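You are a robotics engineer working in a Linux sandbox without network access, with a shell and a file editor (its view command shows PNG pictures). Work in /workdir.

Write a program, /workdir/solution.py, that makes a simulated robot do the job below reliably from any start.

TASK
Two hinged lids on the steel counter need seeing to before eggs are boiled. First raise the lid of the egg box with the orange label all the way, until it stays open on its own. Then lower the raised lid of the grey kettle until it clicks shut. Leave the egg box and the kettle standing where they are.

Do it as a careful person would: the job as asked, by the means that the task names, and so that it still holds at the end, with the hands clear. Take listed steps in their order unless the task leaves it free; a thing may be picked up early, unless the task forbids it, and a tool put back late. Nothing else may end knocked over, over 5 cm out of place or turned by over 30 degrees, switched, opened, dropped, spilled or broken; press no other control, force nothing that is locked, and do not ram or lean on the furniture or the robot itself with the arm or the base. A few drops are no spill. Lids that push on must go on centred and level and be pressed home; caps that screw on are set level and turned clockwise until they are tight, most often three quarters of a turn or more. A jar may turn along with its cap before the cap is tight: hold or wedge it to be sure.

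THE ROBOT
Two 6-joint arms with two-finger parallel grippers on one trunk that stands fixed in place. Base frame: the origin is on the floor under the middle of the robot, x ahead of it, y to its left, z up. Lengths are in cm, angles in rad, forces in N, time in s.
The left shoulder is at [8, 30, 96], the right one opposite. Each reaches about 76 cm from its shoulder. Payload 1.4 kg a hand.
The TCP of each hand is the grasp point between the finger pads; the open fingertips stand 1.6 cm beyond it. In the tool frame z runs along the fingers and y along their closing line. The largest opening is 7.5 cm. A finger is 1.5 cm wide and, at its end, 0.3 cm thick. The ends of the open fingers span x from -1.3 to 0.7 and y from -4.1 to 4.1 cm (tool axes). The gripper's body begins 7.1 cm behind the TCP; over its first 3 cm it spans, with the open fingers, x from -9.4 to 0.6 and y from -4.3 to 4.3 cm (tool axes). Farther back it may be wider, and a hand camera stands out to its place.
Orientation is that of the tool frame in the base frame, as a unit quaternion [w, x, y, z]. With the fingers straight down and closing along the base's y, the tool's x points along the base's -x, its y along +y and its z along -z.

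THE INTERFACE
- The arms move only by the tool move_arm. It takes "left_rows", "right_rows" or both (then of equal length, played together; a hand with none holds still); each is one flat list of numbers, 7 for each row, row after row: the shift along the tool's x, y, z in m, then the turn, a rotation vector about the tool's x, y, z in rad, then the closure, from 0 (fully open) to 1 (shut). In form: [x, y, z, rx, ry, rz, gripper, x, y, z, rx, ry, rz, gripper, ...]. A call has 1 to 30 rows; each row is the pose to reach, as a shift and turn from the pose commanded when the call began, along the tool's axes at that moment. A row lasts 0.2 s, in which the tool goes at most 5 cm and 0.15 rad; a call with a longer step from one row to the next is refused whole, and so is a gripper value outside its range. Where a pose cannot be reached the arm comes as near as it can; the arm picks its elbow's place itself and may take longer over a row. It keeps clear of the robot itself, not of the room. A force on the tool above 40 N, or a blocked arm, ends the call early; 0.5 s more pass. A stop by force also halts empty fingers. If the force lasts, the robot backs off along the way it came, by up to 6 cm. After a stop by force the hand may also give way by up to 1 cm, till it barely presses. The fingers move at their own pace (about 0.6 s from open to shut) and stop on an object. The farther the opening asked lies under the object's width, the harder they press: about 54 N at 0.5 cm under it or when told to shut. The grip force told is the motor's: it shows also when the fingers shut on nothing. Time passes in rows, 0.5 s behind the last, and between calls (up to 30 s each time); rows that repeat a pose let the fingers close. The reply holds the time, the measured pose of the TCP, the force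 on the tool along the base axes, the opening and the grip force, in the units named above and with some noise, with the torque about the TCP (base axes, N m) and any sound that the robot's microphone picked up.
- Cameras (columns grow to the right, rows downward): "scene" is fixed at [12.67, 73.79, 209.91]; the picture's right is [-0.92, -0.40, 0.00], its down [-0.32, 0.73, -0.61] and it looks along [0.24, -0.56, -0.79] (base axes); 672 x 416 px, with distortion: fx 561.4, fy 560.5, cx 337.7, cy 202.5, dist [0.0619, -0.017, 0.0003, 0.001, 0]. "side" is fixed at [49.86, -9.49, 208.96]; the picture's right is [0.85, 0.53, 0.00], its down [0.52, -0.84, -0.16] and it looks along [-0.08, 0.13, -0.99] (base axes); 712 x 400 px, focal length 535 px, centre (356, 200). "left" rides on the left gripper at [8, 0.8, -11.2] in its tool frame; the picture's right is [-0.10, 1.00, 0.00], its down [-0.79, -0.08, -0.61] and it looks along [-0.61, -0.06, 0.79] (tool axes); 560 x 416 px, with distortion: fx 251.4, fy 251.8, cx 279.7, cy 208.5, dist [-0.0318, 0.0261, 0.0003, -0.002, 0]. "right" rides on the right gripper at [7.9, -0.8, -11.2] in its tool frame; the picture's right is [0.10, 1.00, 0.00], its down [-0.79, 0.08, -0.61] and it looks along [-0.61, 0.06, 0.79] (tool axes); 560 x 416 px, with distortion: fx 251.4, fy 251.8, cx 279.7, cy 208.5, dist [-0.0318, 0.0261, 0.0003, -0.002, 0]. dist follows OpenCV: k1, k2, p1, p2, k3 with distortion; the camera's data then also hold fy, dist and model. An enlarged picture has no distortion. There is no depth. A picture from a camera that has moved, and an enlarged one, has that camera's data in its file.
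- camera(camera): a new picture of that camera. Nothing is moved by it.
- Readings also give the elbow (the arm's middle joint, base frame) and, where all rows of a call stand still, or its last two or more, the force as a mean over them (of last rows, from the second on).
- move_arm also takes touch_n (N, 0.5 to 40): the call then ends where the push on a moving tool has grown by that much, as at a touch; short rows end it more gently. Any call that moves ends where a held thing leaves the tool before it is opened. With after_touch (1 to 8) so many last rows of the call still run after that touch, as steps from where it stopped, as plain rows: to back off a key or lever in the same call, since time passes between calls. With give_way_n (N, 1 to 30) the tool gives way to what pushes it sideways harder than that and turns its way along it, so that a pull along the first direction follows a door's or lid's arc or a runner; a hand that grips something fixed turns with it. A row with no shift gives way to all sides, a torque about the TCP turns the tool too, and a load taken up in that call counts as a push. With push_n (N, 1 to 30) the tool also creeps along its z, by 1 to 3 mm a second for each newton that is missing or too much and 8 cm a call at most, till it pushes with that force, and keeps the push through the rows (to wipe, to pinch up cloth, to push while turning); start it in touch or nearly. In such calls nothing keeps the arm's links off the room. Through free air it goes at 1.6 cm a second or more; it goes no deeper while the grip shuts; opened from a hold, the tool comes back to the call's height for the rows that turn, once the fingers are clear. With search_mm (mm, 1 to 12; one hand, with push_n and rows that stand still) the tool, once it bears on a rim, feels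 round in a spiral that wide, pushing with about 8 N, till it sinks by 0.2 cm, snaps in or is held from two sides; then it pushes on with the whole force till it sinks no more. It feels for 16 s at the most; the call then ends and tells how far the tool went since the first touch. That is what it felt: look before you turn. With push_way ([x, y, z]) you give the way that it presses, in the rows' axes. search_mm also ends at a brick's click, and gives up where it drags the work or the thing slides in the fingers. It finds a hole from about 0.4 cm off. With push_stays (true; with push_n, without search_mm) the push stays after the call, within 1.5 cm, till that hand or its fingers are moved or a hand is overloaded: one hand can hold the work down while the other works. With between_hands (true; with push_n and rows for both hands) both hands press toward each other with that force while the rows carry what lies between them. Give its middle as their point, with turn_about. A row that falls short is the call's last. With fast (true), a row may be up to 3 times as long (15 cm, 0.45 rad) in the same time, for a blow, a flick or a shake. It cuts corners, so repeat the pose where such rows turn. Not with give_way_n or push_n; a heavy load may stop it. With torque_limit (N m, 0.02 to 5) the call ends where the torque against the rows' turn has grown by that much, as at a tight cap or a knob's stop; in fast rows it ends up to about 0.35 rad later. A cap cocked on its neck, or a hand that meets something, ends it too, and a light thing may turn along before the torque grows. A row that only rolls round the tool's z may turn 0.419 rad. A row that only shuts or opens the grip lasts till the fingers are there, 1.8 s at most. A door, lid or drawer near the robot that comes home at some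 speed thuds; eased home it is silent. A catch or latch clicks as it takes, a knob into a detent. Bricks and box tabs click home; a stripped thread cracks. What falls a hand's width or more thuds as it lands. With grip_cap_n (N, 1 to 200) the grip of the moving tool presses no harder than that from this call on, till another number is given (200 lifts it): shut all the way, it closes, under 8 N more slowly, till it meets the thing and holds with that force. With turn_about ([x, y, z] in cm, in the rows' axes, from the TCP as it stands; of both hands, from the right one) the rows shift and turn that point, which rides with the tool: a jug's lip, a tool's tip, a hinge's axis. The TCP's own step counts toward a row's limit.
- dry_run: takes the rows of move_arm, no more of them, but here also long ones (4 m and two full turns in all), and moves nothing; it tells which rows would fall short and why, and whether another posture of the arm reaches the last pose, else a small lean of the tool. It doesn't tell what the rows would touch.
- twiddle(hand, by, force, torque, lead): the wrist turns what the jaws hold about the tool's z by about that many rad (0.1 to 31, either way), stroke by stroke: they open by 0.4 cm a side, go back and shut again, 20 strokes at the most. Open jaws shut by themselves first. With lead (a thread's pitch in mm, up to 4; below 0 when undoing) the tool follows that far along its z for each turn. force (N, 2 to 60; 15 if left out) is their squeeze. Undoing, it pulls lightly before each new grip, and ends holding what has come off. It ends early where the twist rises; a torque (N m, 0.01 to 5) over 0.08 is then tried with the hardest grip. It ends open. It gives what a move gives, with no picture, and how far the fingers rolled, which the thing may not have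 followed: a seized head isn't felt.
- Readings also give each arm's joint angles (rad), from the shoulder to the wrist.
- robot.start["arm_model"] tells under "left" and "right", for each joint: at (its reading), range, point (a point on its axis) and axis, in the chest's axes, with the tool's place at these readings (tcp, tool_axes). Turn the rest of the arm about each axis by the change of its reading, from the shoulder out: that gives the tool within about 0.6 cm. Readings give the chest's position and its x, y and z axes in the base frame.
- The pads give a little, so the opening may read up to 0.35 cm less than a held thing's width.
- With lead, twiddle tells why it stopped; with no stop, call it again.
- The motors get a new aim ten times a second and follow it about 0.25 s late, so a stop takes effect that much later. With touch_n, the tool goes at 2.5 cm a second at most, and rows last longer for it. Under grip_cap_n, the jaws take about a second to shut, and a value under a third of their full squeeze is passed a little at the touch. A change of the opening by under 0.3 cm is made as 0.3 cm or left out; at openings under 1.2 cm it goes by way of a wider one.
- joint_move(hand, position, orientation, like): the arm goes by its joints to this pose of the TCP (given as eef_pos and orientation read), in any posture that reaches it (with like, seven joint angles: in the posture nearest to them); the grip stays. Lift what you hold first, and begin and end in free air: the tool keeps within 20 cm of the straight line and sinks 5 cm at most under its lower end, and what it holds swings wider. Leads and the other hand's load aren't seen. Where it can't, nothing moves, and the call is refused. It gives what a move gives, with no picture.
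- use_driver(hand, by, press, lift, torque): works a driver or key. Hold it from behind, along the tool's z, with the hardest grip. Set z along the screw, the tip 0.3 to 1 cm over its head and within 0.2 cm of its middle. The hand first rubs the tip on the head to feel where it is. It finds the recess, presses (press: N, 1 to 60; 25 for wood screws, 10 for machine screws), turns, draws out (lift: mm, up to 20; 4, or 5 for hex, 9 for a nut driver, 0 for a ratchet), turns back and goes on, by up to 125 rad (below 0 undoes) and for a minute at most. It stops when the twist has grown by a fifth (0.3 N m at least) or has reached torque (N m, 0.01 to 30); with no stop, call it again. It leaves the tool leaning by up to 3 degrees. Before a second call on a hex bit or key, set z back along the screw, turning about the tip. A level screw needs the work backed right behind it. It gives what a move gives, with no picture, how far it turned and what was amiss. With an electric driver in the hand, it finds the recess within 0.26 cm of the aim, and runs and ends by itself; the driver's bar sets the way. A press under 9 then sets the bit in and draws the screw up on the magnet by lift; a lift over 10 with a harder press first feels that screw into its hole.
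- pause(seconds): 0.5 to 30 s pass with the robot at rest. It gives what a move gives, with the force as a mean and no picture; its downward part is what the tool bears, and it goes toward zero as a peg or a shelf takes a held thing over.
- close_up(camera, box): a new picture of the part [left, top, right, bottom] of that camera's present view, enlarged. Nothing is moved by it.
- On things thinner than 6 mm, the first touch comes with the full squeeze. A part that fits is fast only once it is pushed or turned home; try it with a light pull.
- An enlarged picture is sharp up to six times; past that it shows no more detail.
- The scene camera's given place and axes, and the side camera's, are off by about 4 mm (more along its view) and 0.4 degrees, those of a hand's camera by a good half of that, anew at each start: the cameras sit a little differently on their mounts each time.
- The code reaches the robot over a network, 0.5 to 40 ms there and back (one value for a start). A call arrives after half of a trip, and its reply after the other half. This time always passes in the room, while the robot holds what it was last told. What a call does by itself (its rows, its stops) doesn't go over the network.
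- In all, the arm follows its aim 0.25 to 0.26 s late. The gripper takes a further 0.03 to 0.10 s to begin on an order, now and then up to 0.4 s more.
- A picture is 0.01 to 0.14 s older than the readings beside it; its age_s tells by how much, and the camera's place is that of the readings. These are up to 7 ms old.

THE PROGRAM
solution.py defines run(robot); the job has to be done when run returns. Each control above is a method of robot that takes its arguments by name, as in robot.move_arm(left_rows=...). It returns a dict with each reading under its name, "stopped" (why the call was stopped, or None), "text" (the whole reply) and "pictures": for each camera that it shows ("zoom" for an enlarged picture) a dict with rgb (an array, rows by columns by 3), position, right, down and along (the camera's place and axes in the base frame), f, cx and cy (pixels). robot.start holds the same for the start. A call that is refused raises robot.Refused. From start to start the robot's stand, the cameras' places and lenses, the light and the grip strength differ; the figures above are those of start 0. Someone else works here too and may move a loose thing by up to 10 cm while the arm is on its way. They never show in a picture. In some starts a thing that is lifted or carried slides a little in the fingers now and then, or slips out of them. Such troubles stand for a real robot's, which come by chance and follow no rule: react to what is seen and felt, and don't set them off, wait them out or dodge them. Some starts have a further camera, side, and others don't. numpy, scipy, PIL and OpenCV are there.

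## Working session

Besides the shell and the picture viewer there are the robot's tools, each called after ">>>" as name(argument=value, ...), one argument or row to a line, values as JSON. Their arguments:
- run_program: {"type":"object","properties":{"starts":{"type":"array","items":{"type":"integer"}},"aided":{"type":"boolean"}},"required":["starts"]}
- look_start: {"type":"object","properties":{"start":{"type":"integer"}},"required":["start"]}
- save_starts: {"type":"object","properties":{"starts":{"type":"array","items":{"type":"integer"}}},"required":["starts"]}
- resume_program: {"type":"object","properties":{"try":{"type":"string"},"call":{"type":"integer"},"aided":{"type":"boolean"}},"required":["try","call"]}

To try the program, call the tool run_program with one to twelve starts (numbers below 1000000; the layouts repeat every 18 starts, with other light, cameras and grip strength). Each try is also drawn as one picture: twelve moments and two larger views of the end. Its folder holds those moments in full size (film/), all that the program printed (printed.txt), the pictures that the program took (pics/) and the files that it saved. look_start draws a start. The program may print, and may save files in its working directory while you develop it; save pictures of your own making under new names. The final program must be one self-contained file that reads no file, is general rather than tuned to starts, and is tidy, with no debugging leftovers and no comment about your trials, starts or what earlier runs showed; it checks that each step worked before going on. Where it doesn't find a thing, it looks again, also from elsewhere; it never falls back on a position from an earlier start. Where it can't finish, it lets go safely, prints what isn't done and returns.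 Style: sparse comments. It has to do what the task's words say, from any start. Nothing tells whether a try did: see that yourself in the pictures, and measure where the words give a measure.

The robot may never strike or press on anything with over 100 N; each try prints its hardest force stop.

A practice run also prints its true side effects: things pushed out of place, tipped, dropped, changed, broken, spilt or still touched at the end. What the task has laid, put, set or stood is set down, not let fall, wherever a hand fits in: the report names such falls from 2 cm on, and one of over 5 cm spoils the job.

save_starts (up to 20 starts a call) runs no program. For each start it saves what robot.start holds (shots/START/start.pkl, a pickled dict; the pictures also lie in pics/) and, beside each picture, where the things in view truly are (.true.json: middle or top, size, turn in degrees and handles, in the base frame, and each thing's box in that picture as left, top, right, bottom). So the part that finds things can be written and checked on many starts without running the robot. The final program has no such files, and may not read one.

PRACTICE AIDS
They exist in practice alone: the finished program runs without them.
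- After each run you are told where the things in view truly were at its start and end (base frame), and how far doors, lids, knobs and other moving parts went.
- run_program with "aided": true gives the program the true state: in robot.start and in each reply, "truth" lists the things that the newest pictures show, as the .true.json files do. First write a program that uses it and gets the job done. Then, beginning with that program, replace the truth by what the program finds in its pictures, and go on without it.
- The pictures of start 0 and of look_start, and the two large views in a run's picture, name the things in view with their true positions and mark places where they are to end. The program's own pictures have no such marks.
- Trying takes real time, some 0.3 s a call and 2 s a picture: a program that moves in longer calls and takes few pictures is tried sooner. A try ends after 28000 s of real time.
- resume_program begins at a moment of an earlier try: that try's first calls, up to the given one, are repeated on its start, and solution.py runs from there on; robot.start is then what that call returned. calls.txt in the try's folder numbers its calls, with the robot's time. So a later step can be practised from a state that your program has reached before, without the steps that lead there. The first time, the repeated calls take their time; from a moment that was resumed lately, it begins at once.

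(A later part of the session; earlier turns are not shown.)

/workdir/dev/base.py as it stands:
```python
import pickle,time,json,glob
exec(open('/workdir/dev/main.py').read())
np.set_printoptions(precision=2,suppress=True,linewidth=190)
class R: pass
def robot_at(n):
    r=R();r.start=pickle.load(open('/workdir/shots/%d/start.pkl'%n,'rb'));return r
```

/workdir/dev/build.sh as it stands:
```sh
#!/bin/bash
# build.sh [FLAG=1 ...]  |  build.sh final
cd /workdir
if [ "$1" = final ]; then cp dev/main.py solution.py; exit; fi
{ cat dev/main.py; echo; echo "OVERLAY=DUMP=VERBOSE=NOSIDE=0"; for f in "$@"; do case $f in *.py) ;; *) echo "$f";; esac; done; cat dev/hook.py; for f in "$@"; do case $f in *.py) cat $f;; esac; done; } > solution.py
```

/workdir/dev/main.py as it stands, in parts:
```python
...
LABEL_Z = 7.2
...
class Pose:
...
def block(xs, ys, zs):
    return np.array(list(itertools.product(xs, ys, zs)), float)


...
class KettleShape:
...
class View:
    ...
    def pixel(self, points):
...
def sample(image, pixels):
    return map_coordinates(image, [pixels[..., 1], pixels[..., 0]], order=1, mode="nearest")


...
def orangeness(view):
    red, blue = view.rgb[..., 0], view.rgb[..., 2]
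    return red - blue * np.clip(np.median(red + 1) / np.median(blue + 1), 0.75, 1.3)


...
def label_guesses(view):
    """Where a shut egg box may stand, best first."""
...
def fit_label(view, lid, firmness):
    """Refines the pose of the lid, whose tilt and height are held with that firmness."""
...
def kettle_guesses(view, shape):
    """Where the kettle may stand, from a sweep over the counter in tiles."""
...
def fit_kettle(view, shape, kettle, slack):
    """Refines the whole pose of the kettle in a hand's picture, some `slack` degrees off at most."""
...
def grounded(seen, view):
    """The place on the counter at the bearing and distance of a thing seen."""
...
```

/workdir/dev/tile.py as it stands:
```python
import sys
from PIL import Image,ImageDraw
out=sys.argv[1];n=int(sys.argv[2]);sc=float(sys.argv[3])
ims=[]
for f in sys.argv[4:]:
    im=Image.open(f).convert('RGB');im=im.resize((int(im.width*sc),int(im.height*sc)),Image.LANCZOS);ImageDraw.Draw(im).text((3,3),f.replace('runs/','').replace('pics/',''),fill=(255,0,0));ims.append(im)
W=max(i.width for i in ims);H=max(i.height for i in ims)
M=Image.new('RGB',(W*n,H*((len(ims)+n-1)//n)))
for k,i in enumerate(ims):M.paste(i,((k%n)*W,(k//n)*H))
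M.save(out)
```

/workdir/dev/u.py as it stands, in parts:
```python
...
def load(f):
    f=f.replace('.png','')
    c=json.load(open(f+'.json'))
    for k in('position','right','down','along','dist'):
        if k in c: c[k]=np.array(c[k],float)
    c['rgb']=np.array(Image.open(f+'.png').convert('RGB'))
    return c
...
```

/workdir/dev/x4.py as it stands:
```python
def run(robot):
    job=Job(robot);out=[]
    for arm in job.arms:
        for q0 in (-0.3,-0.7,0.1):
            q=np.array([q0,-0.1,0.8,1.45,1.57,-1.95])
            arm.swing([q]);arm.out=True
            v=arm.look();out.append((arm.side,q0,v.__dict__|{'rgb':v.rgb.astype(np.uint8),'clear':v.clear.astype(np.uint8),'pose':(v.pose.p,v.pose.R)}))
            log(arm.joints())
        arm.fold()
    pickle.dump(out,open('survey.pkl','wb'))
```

```bash
cd /workdir && cat >> dev/base.py <<'E'
from PIL import Image
def view_of(d):
    v=View.__new__(View);v.__dict__.update(d);v.rgb=v.rgb.astype(np.float32);v.clear=v.clear.astype(np.float32);v.pose=Pose(*v.pose);return v
def yaw_of(P): return np.degrees(np.arctan2(P.R[1,0],P.R[0,0]))
def pp(P): return None if P is None else np.round([*P.p,yaw_of(P)],1).tolist()
E
cat > dev/t14.py <<'E'
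exec(open('/workdir/dev/base.py').read())
import sys
for s in (12,113,117,2):
    for side,q0,d in pickle.load(open(f'/workdir/runs/020_start{s}/survey.pkl','rb')):
        v=view_of(d);t=time.time()
        fits=[fit_label(v,g,1) for g in label_guesses(v)]
        b=max(fits,key=lambda f:f[1],default=(None,0));t1=time.time()
        sh=KettleShape(82);ks=sorted([fit_kettle(v,sh,g,10) for g in kettle_guesses(v,sh)],key=lambda f:-f[1])
        print(s,side,q0,'box %.2f'%b[1],pp(b[0]),b[0] and pp(grounded(b[0],v)),'| ket',['%.2f'%k[1] for k in ks],pp(ks[0][0]),pp(grounded(ks[0][0],v)),'%.1f %.1fs'%(t1-t,time.time()-t1))
E
python3 dev/t14.py; grep -c reach runs/020*/log.txt;  python3 dev/tile.py /tmp/a.png 3 0.9 $(ls runs/020_start12/pics/*.png | grep -v /000_)
```

```text
12 left -0.3 box 0.80 [67.6, 44.6, 98.6, -2.3] [57.8, 45.3, 91.0, -2.3] | ket ['0.56', '0.35', '0.33', '0.26'] [60.8, 11.0, 88.4, -0.6] [62.6, 9.0, 91.0, -0.6] 0.8 2.6s
12 left -0.7 box 0.80 [62.7, 53.1, 104.1, -16.0] [47.2, 53.4, 91.0, -16.0] | ket ['0.30', '0.27', '0.26', '0.18'] [69.6, 20.7, 80.5, 42.4] [77.2, 15.9, 91.0, 42.4] 0.8 2.1s
12 left 0.1 box 0.89 [58.6, -18.4, 88.6, 3.2] [59.5, -20.1, 91.0, 3.2] | ket ['0.70', '0.39', '0.28', '0.24'] [60.1, 11.6, 89.0, 0.1] [62.0, 9.9, 91.0, 0.1] 0.5 2.7s
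12 right -0.3 box 0.90 [56.8, -17.3, 87.9, -0.3] [59.4, -14.8, 91.0, -0.3] | ket ['0.33', '0.28', '0.24', '0.21'] [72.8, 4.4, 77.8, 164.8] [79.6, 12.0, 91.0, 164.8] 0.7 2.6s
12 right -0.7 box 0.77 [50.6, -40.0, 109.1, -165.0] [16.5, -54.5, 91.0, -165.0] | ket ['0.28', '0.27', '0.20', '0.18'] [80.0, -20.5, 84.0, 35.2] [84.5, -18.1, 91.0, 35.2] 0.8 2.3s
12 right 0.1 box 0.85 [59.6, -15.4, 84.7, 1.3] [66.1, -10.2, 91.0, 1.3] | ket ['0.56', '0.37', '0.36', '0.27'] [61.3, 14.8, 83.7, 2.0] [64.4, 20.2, 91.0, 2.0] 0.5 2.5s
113 left -0.3 box 0.81 [60.8, 42.5, 101.7, -2.7] [42.1, 45.5, 91.0, -2.7] | ket ['0.37', '0.36', '0.24', '0.23'] [57.9, 11.0, 89.0, 1.3] [59.3, 9.4, 91.0, 1.3] 0.7 3.0s
113 left -0.7 box 0.78 [74.7, 38.7, 94.3, -11.8] [72.0, 39.4, 91.0, -11.8] | ket ['0.34', '0.28', '0.28', '0.23'] [59.0, 49.5, 90.5, -164.1] [59.7, 49.4, 91.0, -164.1] 0.4 2.1s
113 left 0.1 box 0.88 [54.2, -19.0, 89.8, 3.4] [54.6, -19.9, 91.0, 3.4] | ket ['0.65', '0.33', '0.25', '0.20'] [55.4, 11.3, 89.7, 1.7] [56.6, 9.9, 91.0, 1.7] 0.4 2.8s
113 right -0.3 box 0.90 [51.2, -13.4, 88.6, 1.9] [52.9, -11.1, 91.0, 1.9] | ket ['0.26', '0.20', '0.20', '0.12'] [54.2, -3.9, 88.9, 165.6] [55.3, -2.2, 91.0, 165.6] 0.6 2.7s
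113 right -0.7 box 0.78 [64.5, -35.0, 85.8, 61.8] [69.4, -33.0, 91.0, 61.8] | ket ['0.26', '0.26', '0.21', '0.20'] [53.2, -39.0, 84.1, 53.5] [61.3, -35.6, 91.0, 53.5] 0.7 2.4s
113 right 0.1 box 0.71 [64.6, -30.2, 99.9, 2.2] [49.2, -34.0, 91.0, 2.2] | ket ['0.54', '0.36', '0.31', '0.26'] [52.9, 18.9, 83.2, 4.3] [55.2, 25.1, 91.0, 4.3] 0.6 2.6s
117 left -0.3 box 0.81 [46.7, 9.4, 99.6, -60.5] [41.7, 18.6, 91.0, -60.5] | ket ['0.67', '0.31', '0.30', '0.27'] [56.7, 18.2, 85.8, -2.3] [61.1, 14.0, 91.0, -2.3] 0.7 2.8s
117 left -0.7 box 0.00 None None | ket ['0.36', '0.28', '0.27', '0.22'] [58.0, 33.4, 86.7, 22.9] [62.3, 31.3, 91.0, 22.9] 0.1 2.2s
117 left 0.1 box 0.91 [52.8, -8.0, 87.8, 1.8] [54.1, -10.8, 91.0, 1.8] | ket ['0.73', '0.33', '0.33', '0.30'] [55.0, 22.0, 88.4, -0.4] [58.5, 19.5, 91.0, -0.4] 0.5 2.8s
117 right -0.3 box 0.91 [56.1, -6.2, 91.7, -3.3] [55.7, -6.7, 91.0, -3.3] | ket ['0.30', '0.26', '0.21', '0.20'] [28.7, -32.8, 78.5, -60.8] [34.5, -7.8, 91.0, -60.8] 0.5 2.7s
117 right -0.7 box 0.79 [74.8, -23.5, 79.5, -102.9] [83.1, -19.1, 91.0, -102.9] | ket ['0.37', '0.20', '0.19', '0.19'] [77.4, -22.6, 70.4, 142.0] [92.3, -14.9, 91.0, 142.0] 0.6 2.1s
117 right 0.1 box 0.92 [54.9, -6.1, 93.1, -1.2] [53.3, -8.2, 91.0, -1.2] | ket ['0.51', '0.50', '0.43', '0.38'] [60.7, 30.7, 87.3, 1.0] [61.7, 33.1, 91.0, 1.0] 0.5 2.4s
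2 left -0.3 box 0.79 [54.8, 42.2, 109.3, -0.5] [25.7, 48.0, 91.0, -0.5] | ket ['0.30', '0.30', '0.27', '0.22'] [72.2, 20.6, 79.5, 11.8] [81.8, 15.0, 91.0, 11.8] 0.8 2.6s
2 left -0.7 box 0.00 None None | ket ['0.28', '0.23', '0.20', '0.15'] [57.4, 52.6, 92.5, -140.1] [55.5, 52.7, 91.0, -140.1] 0.1 2.0s
2 left 0.1 box 0.90 [57.0, -18.9, 91.2, 8.0] [56.9, -18.7, 91.0, 8.0] | ket ['0.60', '0.31', '0.31', '0.31'] [56.2, 10.0, 88.6, 4.9] [58.3, 7.5, 91.0, 4.9] 0.5 2.6s
2 right -0.3 box 0.93 [54.7, -19.0, 92.4, 1.1] [53.5, -20.3, 91.0, 1.1] | ket ['0.30', '0.22', '0.20', '0.13'] [50.6, -19.0, 88.5, 136.3] [52.8, -16.5, 91.0, 136.3] 0.5 2.4s
2 right -0.7 box 0.81 [75.3, -36.4, 77.3, -97.4] [86.9, -32.8, 91.0, -97.4] | ket ['0.26', '0.25', '0.20', '0.11'] [59.4, -45.4, 84.9, 39.9] [66.4, -43.9, 91.0, 39.9] 0.6 2.2s
2 right 0.1 box 0.93 [55.5, -17.8, 94.5, 2.0] [50.9, -21.7, 91.0, 2.0] | ket ['0.51', '0.45', '0.44', '0.23'] [58.9, 15.8, 88.8, 4.1] [59.8, 17.5, 91.0, 4.1] 0.6 2.6s
runs/020_start113/log.txt:0
runs/020_start117/log.txt:0
runs/020_start12/log.txt:0
runs/020_start2/log.txt:0
```

View /tmp/a.png

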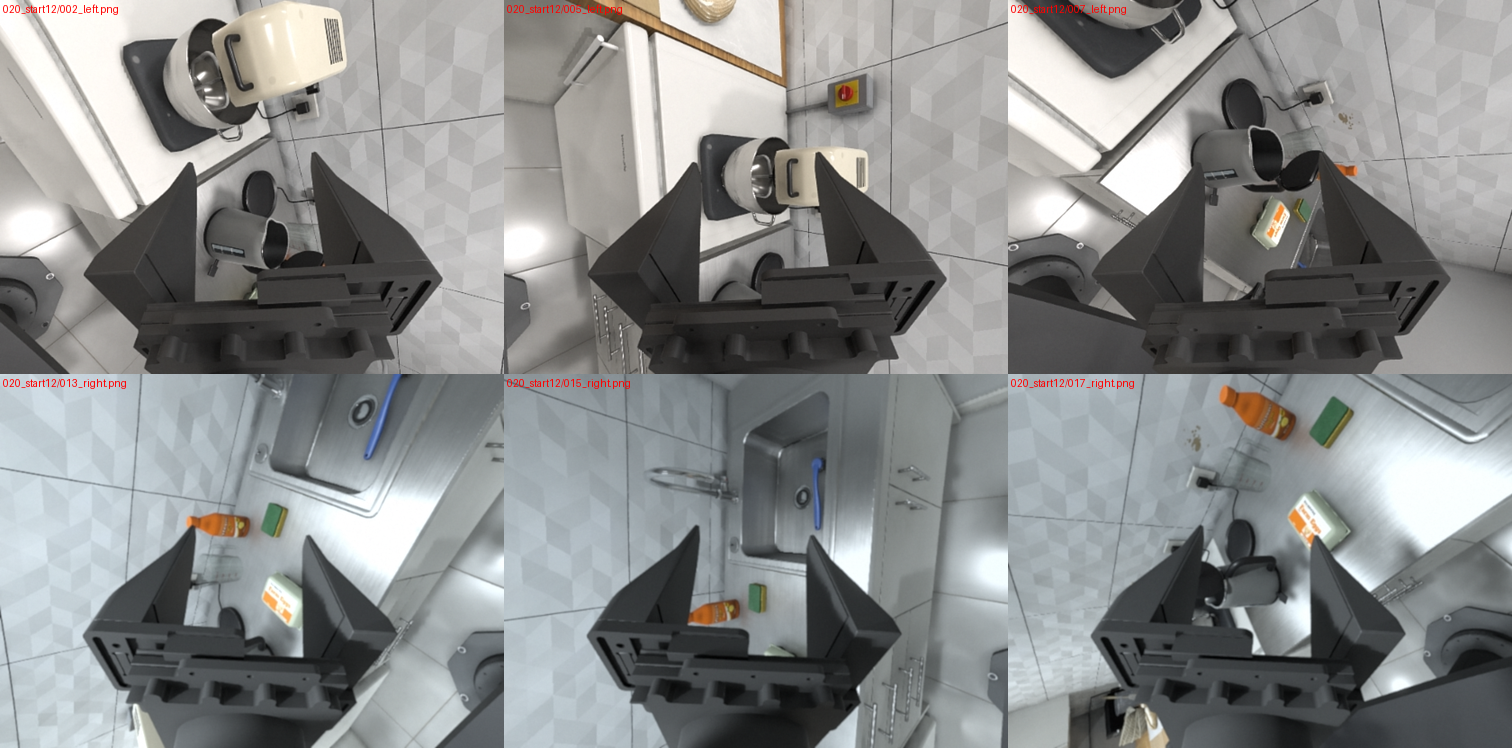

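```bash
cd /workdir && sed -i 's/(-0.3,-0.7,0.1)/(0.3,0.6,0.9)/' dev/x4.py && dev/build.sh VERBOSE=1 dev/x4.py
```

```text
(no output)
```

>>> run_program(
  starts=[12,113,117,3],
  aided=true,
)

```text
start 12: the program ran to its end; ended at 37 s after 18 calls; force stops 0; side effects: eggs lid was not taken as far as it goes; picture: runs/021_start12/film.png
truly, at the start (base frame, cm): egg box lid middle [58.0, -17.0, 96.9], turned to -0.0 degrees (shut 0.0, open 150.0); kettle lid middle [60.1, 6.7, 116.6], turned to 81.8 degrees (shut 0.0, open 82.0); egg middle [52.9, -19.5, 94.1], turned 120.0 degrees; egg middle [52.9, -14.5, 94.1], turned 60.0 degrees; egg box middle [58.0, -17.0, 92.7], turned -180.0 degrees; kettle switch middle [50.3, 6.5, 93.2], turned to 0.0 degrees (shut 0.0, open 14.0); kettle middle [60.0, 8.9, 100.8], turned -90.0 degrees; mixer bowl middle [64.0, 50.2, 101.2], turned -90.0 degrees; stand mixer beater middle [64.0, 52.0, 102.7], turned to 0.0 degrees (shut 0.0, open 180.0); top sink unit drawer middle [62.5, -2.0, 78.7], slid to 0.0 (shut 0.0, open 47.5); sponge middle [75.0, -35.0, 92.6]
truly, at the end (base frame, cm): egg box lid middle [58.0, -17.0, 96.9], turned to -0.0 degrees (shut 0.0, open 150.0); kettle lid middle [60.1, 6.7, 116.6], turned to 81.8 degrees (shut 0.0, open 82.0); kettle switch middle [50.3, 6.5, 93.2], turned to 0.0 degrees (shut 0.0, open 14.0); egg box middle [58.0, -17.0, 92.7], turned -180.0 degrees; kettle middle [60.0, 8.9, 100.8], turned -90.0 degrees; mixer bowl middle [64.0, 50.2, 101.2], turned -90.0 degrees; stand mixer beater middle [64.0, 52.0, 102.7], turned to 0.0 degrees (shut 0.0, open 180.0)
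truly, parts that move: egg box lid turns from 0 (shut) to 150 (open) degrees: -0 at the start, -0 to -0 on the way, -0 at the end; kettle lid turns from 0 (shut) to 82 (open) degrees: 81.8 at the start, 81.8 to 81.8 on the way, 81.8 at the end; kettle switch turns from 0 (shut) to 14 (open) degrees: 0 at the start, 0 to 0 on the way, 0 at the end; stand mixer beater turns from 0 (shut) to 180 (open) degrees: 0 at the start, 0 to 0 on the way, 0 at the end; top sink unit drawer slides from 0 (shut) to 475 (open) mm: 0 at the start, 0 to 0 on the way, 0 at the end; stand mixer head turns from 0 (shut) to 50 (open) degrees: -0 at the start, -0 to -0 on the way, -0 at the end

start 113: the program ran to its end; ended at 35 s after 17 calls; force stops 0; side effects: eggs lid was not taken as far as it goes; picture: runs/021_start113/film.png
truly, at the start (base frame, cm): egg box lid middle [53.0, -17.0, 96.9], turned to -0.0 degrees (shut 0.0, open 150.0); kettle lid middle [55.1, 6.7, 116.6], turned to 81.8 degrees (shut 0.0, open 82.0); kettle switch middle [45.3, 6.5, 93.2], turned to 0.0 degrees (shut 0.0, open 14.0); kettle middle [55.0, 8.9, 100.8], turned -90.0 degrees; mixer bowl middle [59.0, 50.2, 101.2], turned -90.0 degrees; stand mixer beater middle [59.0, 52.0, 102.7], turned to 0.0 degrees (shut 0.0, open 180.0); egg box middle [53.0, -17.0, 92.7], turned -180.0 degrees
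truly, at the end (base frame, cm): egg box lid middle [53.0, -17.0, 96.9], turned to -0.0 degrees (shut 0.0, open 150.0); kettle lid middle [55.1, 6.7, 116.6], turned to 81.8 degrees (shut 0.0, open 82.0); kettle switch middle [45.3, 6.5, 93.2], turned to 0.0 degrees (shut 0.0, open 14.0); egg box middle [53.0, -17.0, 92.7], turned -180.0 degrees; kettle middle [55.0, 8.9, 100.8], turned -90.0 degrees; mixer bowl middle [59.0, 50.2, 101.2], turned -90.0 degrees; stand mixer beater middle [59.0, 52.0, 102.7], turned to 0.0 degrees (shut 0.0, open 180.0)
truly, parts that move: egg box lid turns from 0 (shut) to 150 (open) degrees: -0 at the start, -0 to -0 on the way, -0 at the end; kettle lid turns from 0 (shut) to 82 (open) degrees: 81.8 at the start, 81.8 to 81.8 on the way, 81.8 at the end; kettle switch turns from 0 (shut) to 14 (open) degrees: 0 at the start, 0 to 0 on the way, 0 at the end; stand mixer beater turns from 0 (shut) to 180 (open) degrees: 0 at the start, 0 to 0 on the way, 0 at the end; stand mixer head turns from 0 (shut) to 50 (open) degrees: -0 at the start, -0 to -0 on the way, -0 at the end

start 117: the program ran to its end; ended at 38 s after 18 calls; force stops 0; side effects: eggs lid was not taken as far as it goes; picture: runs/021_start117/film.png
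truly, at the start (base frame, cm): egg box lid middle [53.0, -7.0, 96.9], turned to -0.0 degrees (shut 0.0, open 150.0); kettle lid middle [55.1, 16.7, 116.6], turned to 81.8 degrees (shut 0.0, open 82.0); kettle switch middle [45.3, 16.5, 93.2], turned to 0.0 degrees (shut 0.0, open 14.0); kettle middle [55.0, 18.9, 100.8], turned -90.0 degrees; top sink unit drawer middle [57.5, 8.0, 78.7], slid to 0.0 (shut 0.0, open 47.5); mixer bowl middle [59.0, 60.2, 101.2], turned -90.0 degrees; stand mixer beater middle [59.0, 62.0, 102.7], turned to 0.0 degrees (shut 0.0, open 180.0); egg box middle [53.0, -7.0, 92.7], turned -180.0 degrees
truly, at the end (base frame, cm): egg box lid middle [53.0, -7.0, 96.9], turned to -0.0 degrees (shut 0.0, open 150.0); kettle lid middle [55.1, 16.7, 116.6], turned to 81.8 degrees (shut 0.0, open 82.0); kettle switch middle [45.3, 16.5, 93.2], turned to 0.0 degrees (shut 0.0, open 14.0); kettle middle [55.0, 18.9, 100.8], turned -90.0 degrees; egg box middle [53.0, -7.0, 92.7], turned -180.0 degrees
truly, parts that move: egg box lid turns from 0 (shut) to 150 (open) degrees: -0 at the start, -0 to -0 on the way, -0 at the end; kettle lid turns from 0 (shut) to 82 (open) degrees: 81.8 at the start, 81.8 to 81.8 on the way, 81.8 at the end; kettle switch turns from 0 (shut) to 14 (open) degrees: 0 at the start, 0 to 0 on the way, 0 at the end; top sink unit drawer slides from 0 (shut) to 475 (open) mm: 0 at the start, 0 to 0 on the way, 0 at the end; stand mixer beater turns from 0 (shut) to 180 (open) degrees: 0 at the start, 0 to 0 on the way, 0 at the end

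start 3: the program ran to its end; ended at 37 s after 18 calls; force stops 0; side effects: eggs lid was not taken as far as it goes; picture: runs/021_start3/film.png
truly, at the start (base frame, cm): egg box lid middle [53.0, -7.0, 96.9], turned to -0.0 degrees (shut 0.0, open 150.0); kettle lid middle [55.1, 16.7, 116.6], turned to 81.8 degrees (shut 0.0, open 82.0); kettle switch middle [45.3, 16.5, 93.2], turned to 0.0 degrees (shut 0.0, open 14.0); kettle middle [55.0, 18.9, 100.8], turned -90.0 degrees; top sink unit drawer middle [57.5, 8.0, 78.7], slid to 0.0 (shut 0.0, open 47.5); mixer bowl middle [59.0, 60.2, 101.2], turned -90.0 degrees; egg box middle [53.0, -7.0, 92.7], turned -180.0 degrees
truly, at the end (base frame, cm): egg box lid middle [53.0, -7.0, 96.9], turned to -0.0 degrees (shut 0.0, open 150.0); kettle lid middle [55.1, 16.7, 116.6], turned to 81.8 degrees (shut 0.0, open 82.0); kettle switch middle [45.3, 16.5, 93.2], turned to 0.0 degrees (shut 0.0, open 14.0); kettle middle [55.0, 18.9, 100.8], turned -90.0 degrees; egg box middle [53.0, -7.0, 92.7], turned -180.0 degrees
truly, parts that move: egg box lid turns from 0 (shut) to 150 (open) degrees: -0 at the start, -0 to -0 on the way, -0 at the end; kettle lid turns from 0 (shut) to 82 (open) degrees: 81.8 at the start, 81.8 to 81.8 on the way, 81.8 at the end; kettle switch turns from 0 (shut) to 14 (open) degrees: 0 at the start, 0 to 0 on the way, 0 at the end; top sink unit drawer slides from 0 (shut) to 475 (open) mm: 0 at the start, 0 to 0 on the way, 0 at the end
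```

```bash
cd /workdir && cat > dev/t14.py <<'E'
exec(open('/workdir/dev/base.py').read())
import sys
def contrast(v,lid):
    pts=block(np.arange(-5.8,5.8,0.3),np.arange(-3.6,3.6,0.3),(LABEL_Z,));return sample(orangeness(v),v.pixel(lid(pts))).std()
for f in sorted(glob.glob('/workdir/runs/02[01]_start*/survey.pkl')):
    for side,q0,d in pickle.load(open(f,'rb')):
        v=view_of(d);t=time.time()
        fits=[fit_label(v,g,4) for g in label_guesses(v)]
        b=max(fits,key=lambda f:f[1],default=(None,0));t1=time.time()
        o=''
        if '021' in f:
            sh=KettleShape(82);ks=sorted([fit_kettle(v,sh,g,10) for g in kettle_guesses(v,sh)],key=lambda f:-f[1]);o=(['%.2f'%k[1] for k in ks],pp(ks[0][0]))
        print(f[14:-11],side,q0,'box %.2f'%b[1],pp(b[0]),b[0] and 'tilt %.0f c %.0f'%(np.degrees(np.arccos(b[0].R[2,2])),contrast(v,b[0])),'| ket',*o)
E
python3 dev/t14.py; grep -c reach runs/021*/log.txt;  python3 dev/tile.py /tmp/a.png 3 0.8 $(ls runs/021_start113/pics/*.png | grep -v /000_)
```

```text
020_start113 left -0.3 box 0.79 [65.7, 45.2, 94.9, -3.5] tilt 27 c 7 | ket
020_start113 left -0.7 box 0.78 [76.9, 39.7, 91.7, -10.8] tilt 25 c 7 | ket
020_start113 left 0.1 box 0.88 [53.7, -18.1, 90.4, 1.4] tilt 1 c 45 | ket
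020_start113 right -0.3 box 0.90 [50.4, -14.5, 89.9, 3.6] tilt 3 c 55 | ket
020_start113 right -0.7 box 0.78 [60.1, -36.7, 89.9, 59.8] tilt 27 c 36 | ket
020_start113 right 0.1 box 0.69 [72.2, -28.3, 92.8, -2.7] tilt 12 c 40 | ket
020_start117 left -0.3 box 0.80 [54.5, 2.5, 93.2, 118.6] tilt 31 c 74 | ket
020_start117 left -0.7 box 0.00 None None | ket
020_start117 left 0.1 box 0.91 [51.6, -6.4, 89.3, -1.3] tilt 3 c 59 | ket
020_start117 right -0.3 box 0.91 [56.2, -6.0, 91.6, -3.4] tilt 6 c 64 | ket
020_start117 right -0.7 box 0.78 [63.8, -28.9, 89.3, -114.2] tilt 20 c 24 | ket
020_start117 right 0.1 box 0.92 [55.5, -5.3, 92.3, -2.6] tilt 6 c 62 | ket
020_start12 left -0.3 box 0.79 [72.8, 45.8, 93.9, -2.4] tilt 27 c 9 | ket
020_start12 left -0.7 box 0.75 [73.4, 51.7, 96.3, -59.4] tilt 42 c 8 | ket
020_start12 left 0.1 box 0.89 [57.6, -16.9, 89.8, 0.4] tilt 1 c 68 | ket
020_start12 right -0.3 box 0.90 [55.4, -18.8, 89.9, 1.6] tilt 5 c 56 | ket
020_start12 right -0.7 box 0.74 [78.0, -32.7, 92.1, 11.6] tilt 8 c 41 | ket
020_start12 right 0.1 box 0.84 [56.3, -18.8, 89.8, 4.8] tilt 12 c 63 | ket
020_start2 left -0.3 box 0.63 [78.1, 47.6, 91.1, -2.6] tilt 3 c 10 | ket
020_start2 left -0.7 box 0.00 None None | ket
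020_start2 left 0.1 box 0.90 [56.9, -18.8, 91.2, 8.0] tilt 4 c 55 | ket
020_start2 right -0.3 box 0.93 [55.2, -18.5, 91.8, 0.4] tilt 6 c 68 | ket
020_start2 right -0.7 box 0.79 [61.9, -40.5, 89.8, -115.7] tilt 26 c 21 | ket
020_start2 right 0.1 box 0.93 [56.6, -16.8, 93.1, 0.4] tilt 7 c 68 | ket
021_start113 left 0.3 box 0.89 [53.6, -18.0, 90.6, 1.4] tilt 1 c 51 | ket ['0.71', '0.40', '0.33', '0.28'] [56.1, 11.3, 90.1, 0.2]
021_start113 left 0.6 box 0.90 [53.5, -17.9, 90.5, 1.1] tilt 1 c 54 | ket ['0.73', '0.45', '0.30', '0.28'] [55.6, 11.4, 90.0, -0.4]
021_start113 left 0.9 box 0.92 [53.4, -18.0, 90.4, 1.0] tilt 1 c 57 | ket ['0.67', '0.37', '0.23', '0.17'] [55.6, 11.4, 89.8, -0.8]
021_start113 right 0.3 box 0.93 [50.0, -16.7, 89.6, 3.8] tilt 7 c 79 | ket ['0.56', '0.35', '0.34', '0.33'] [51.9, 16.2, 85.0, 2.8]
021_start113 right 0.6 box 0.95 [50.5, -17.4, 89.1, 3.4] tilt 7 c 86 | ket ['0.66', '0.35', '0.31', '0.21'] [51.7, 13.1, 86.1, 3.6]
021_start113 right 0.9 box 0.86 [46.5, -13.8, 88.1, -168.5] tilt 31 c 91 | ket ['0.63', '0.37', '0.33', '0.32'] [52.6, 12.0, 86.2, 2.7]
021_start117 left 0.3 box 0.91 [51.9, -6.2, 89.4, -1.3] tilt 3 c 58 | ket ['0.75', '0.34', '0.32', '0.28'] [54.9, 22.4, 88.8, -0.3]
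021_start117 left 0.6 box 0.93 [52.3, -5.8, 89.5, -0.9] tilt 3 c 62 | ket ['0.68', '0.59', '0.57', '0.35'] [55.1, 23.0, 89.7, -1.0]
021_start117 left 0.9 box 0.95 [53.0, -5.8, 89.6, -0.5] tilt 2 c 68 | ket ['0.46', '0.35', '0.30', '0.27'] [27.2, -67.3, 92.5, 38.7]
021_start117 right 0.3 box 0.93 [55.1, -4.9, 92.5, -2.3] tilt 6 c 68 | ket ['0.52', '0.38', '0.28', '0.23'] [60.1, 31.2, 87.1, 1.3]
021_start117 right 0.6 box 0.95 [54.3, -4.6, 92.4, -1.7] tilt 5 c 68 | ket ['0.64', '0.63', '0.39', '0.37'] [56.8, 25.2, 93.1, -0.6]
021_start117 right 0.9 box 0.96 [53.4, -4.4, 92.2, -1.3] tilt 5 c 62 | ket ['0.49', '0.34', '0.31', '0.26'] [57.6, 28.1, 89.7, 5.5]
021_start12 left 0.3 box 0.90 [57.5, -16.4, 89.8, -0.3] tilt 1 c 62 | ket ['0.77', '0.77', '0.32', '0.22'] [60.6, 12.1, 88.7, -0.0]
021_start12 left 0.6 box 0.91 [57.9, -16.0, 89.9, 0.6] tilt 1 c 66 | ket ['0.69', '0.62', '0.46', '0.40'] [60.6, 12.6, 89.0, -0.8]
021_start12 left 0.9 box 0.93 [58.1, -16.1, 89.9, 0.2] tilt 1 c 74 | ket ['0.30', '0.26', '0.23', '0.20'] [34.6, -25.5, 82.7, 22.2]
021_start12 right 0.3 box 0.93 [56.8, -18.9, 89.9, 1.3] tilt 6 c 67 | ket ['0.56', '0.36', '0.35', '0.29'] [61.6, 14.8, 82.5, 3.3]
021_start12 right 0.6 box 0.95 [57.8, -18.9, 89.9, 0.8] tilt 4 c 74 | ket ['0.37', '0.35', '0.33', '0.31'] [63.3, -5.3, 91.9, -179.1]
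021_start12 right 0.9 box 0.73 [37.7, 12.4, 92.1, 17.9] tilt 35 c 8 | ket ['0.59', '0.34', '0.33', '0.31'] [60.2, 9.7, 90.5, 101.7]
021_start3 left 0.3 box 0.91 [51.6, -5.1, 89.1, -0.3] tilt 5 c 63 | ket ['0.75', '0.31', '0.28', '0.27'] [54.3, 22.9, 87.4, 0.6]
021_start3 left 0.6 box 0.92 [51.6, -3.9, 88.8, 0.1] tilt 6 c 67 | ket ['0.68', '0.56', '0.47', '0.36'] [54.1, 24.0, 88.2, 0.2]
021_start3 left 0.9 box 0.95 [52.2, -3.4, 88.5, 0.5] tilt 6 c 78 | ket ['0.31', '0.30', '0.21', '0.16'] [29.0, -51.9, 89.7, 22.2]
021_start3 right 0.3 box 0.77 [52.5, -9.3, 89.7, 10.9] tilt 15 c 65 | ket ['0.56', '0.43', '0.34', '0.29'] [54.4, 22.0, 85.4, 1.9]
021_start3 right 0.6 box 0.95 [54.4, -9.1, 90.7, 2.6] tilt 5 c 70 | ket ['0.65', '0.44', '0.39', '0.34'] [55.9, 20.8, 87.6, 1.7]
021_start3 right 0.9 box 0.95 [56.0, -8.0, 91.5, 2.0] tilt 4 c 83 | ket ['0.58', '0.34', '0.31', '0.29'] [57.3, 21.6, 88.9, 3.1]
runs/021_start113/log.txt:0
runs/021_start117/log.txt:0
runs/021_start12/log.txt:0
runs/021_start3/log.txt:0
```

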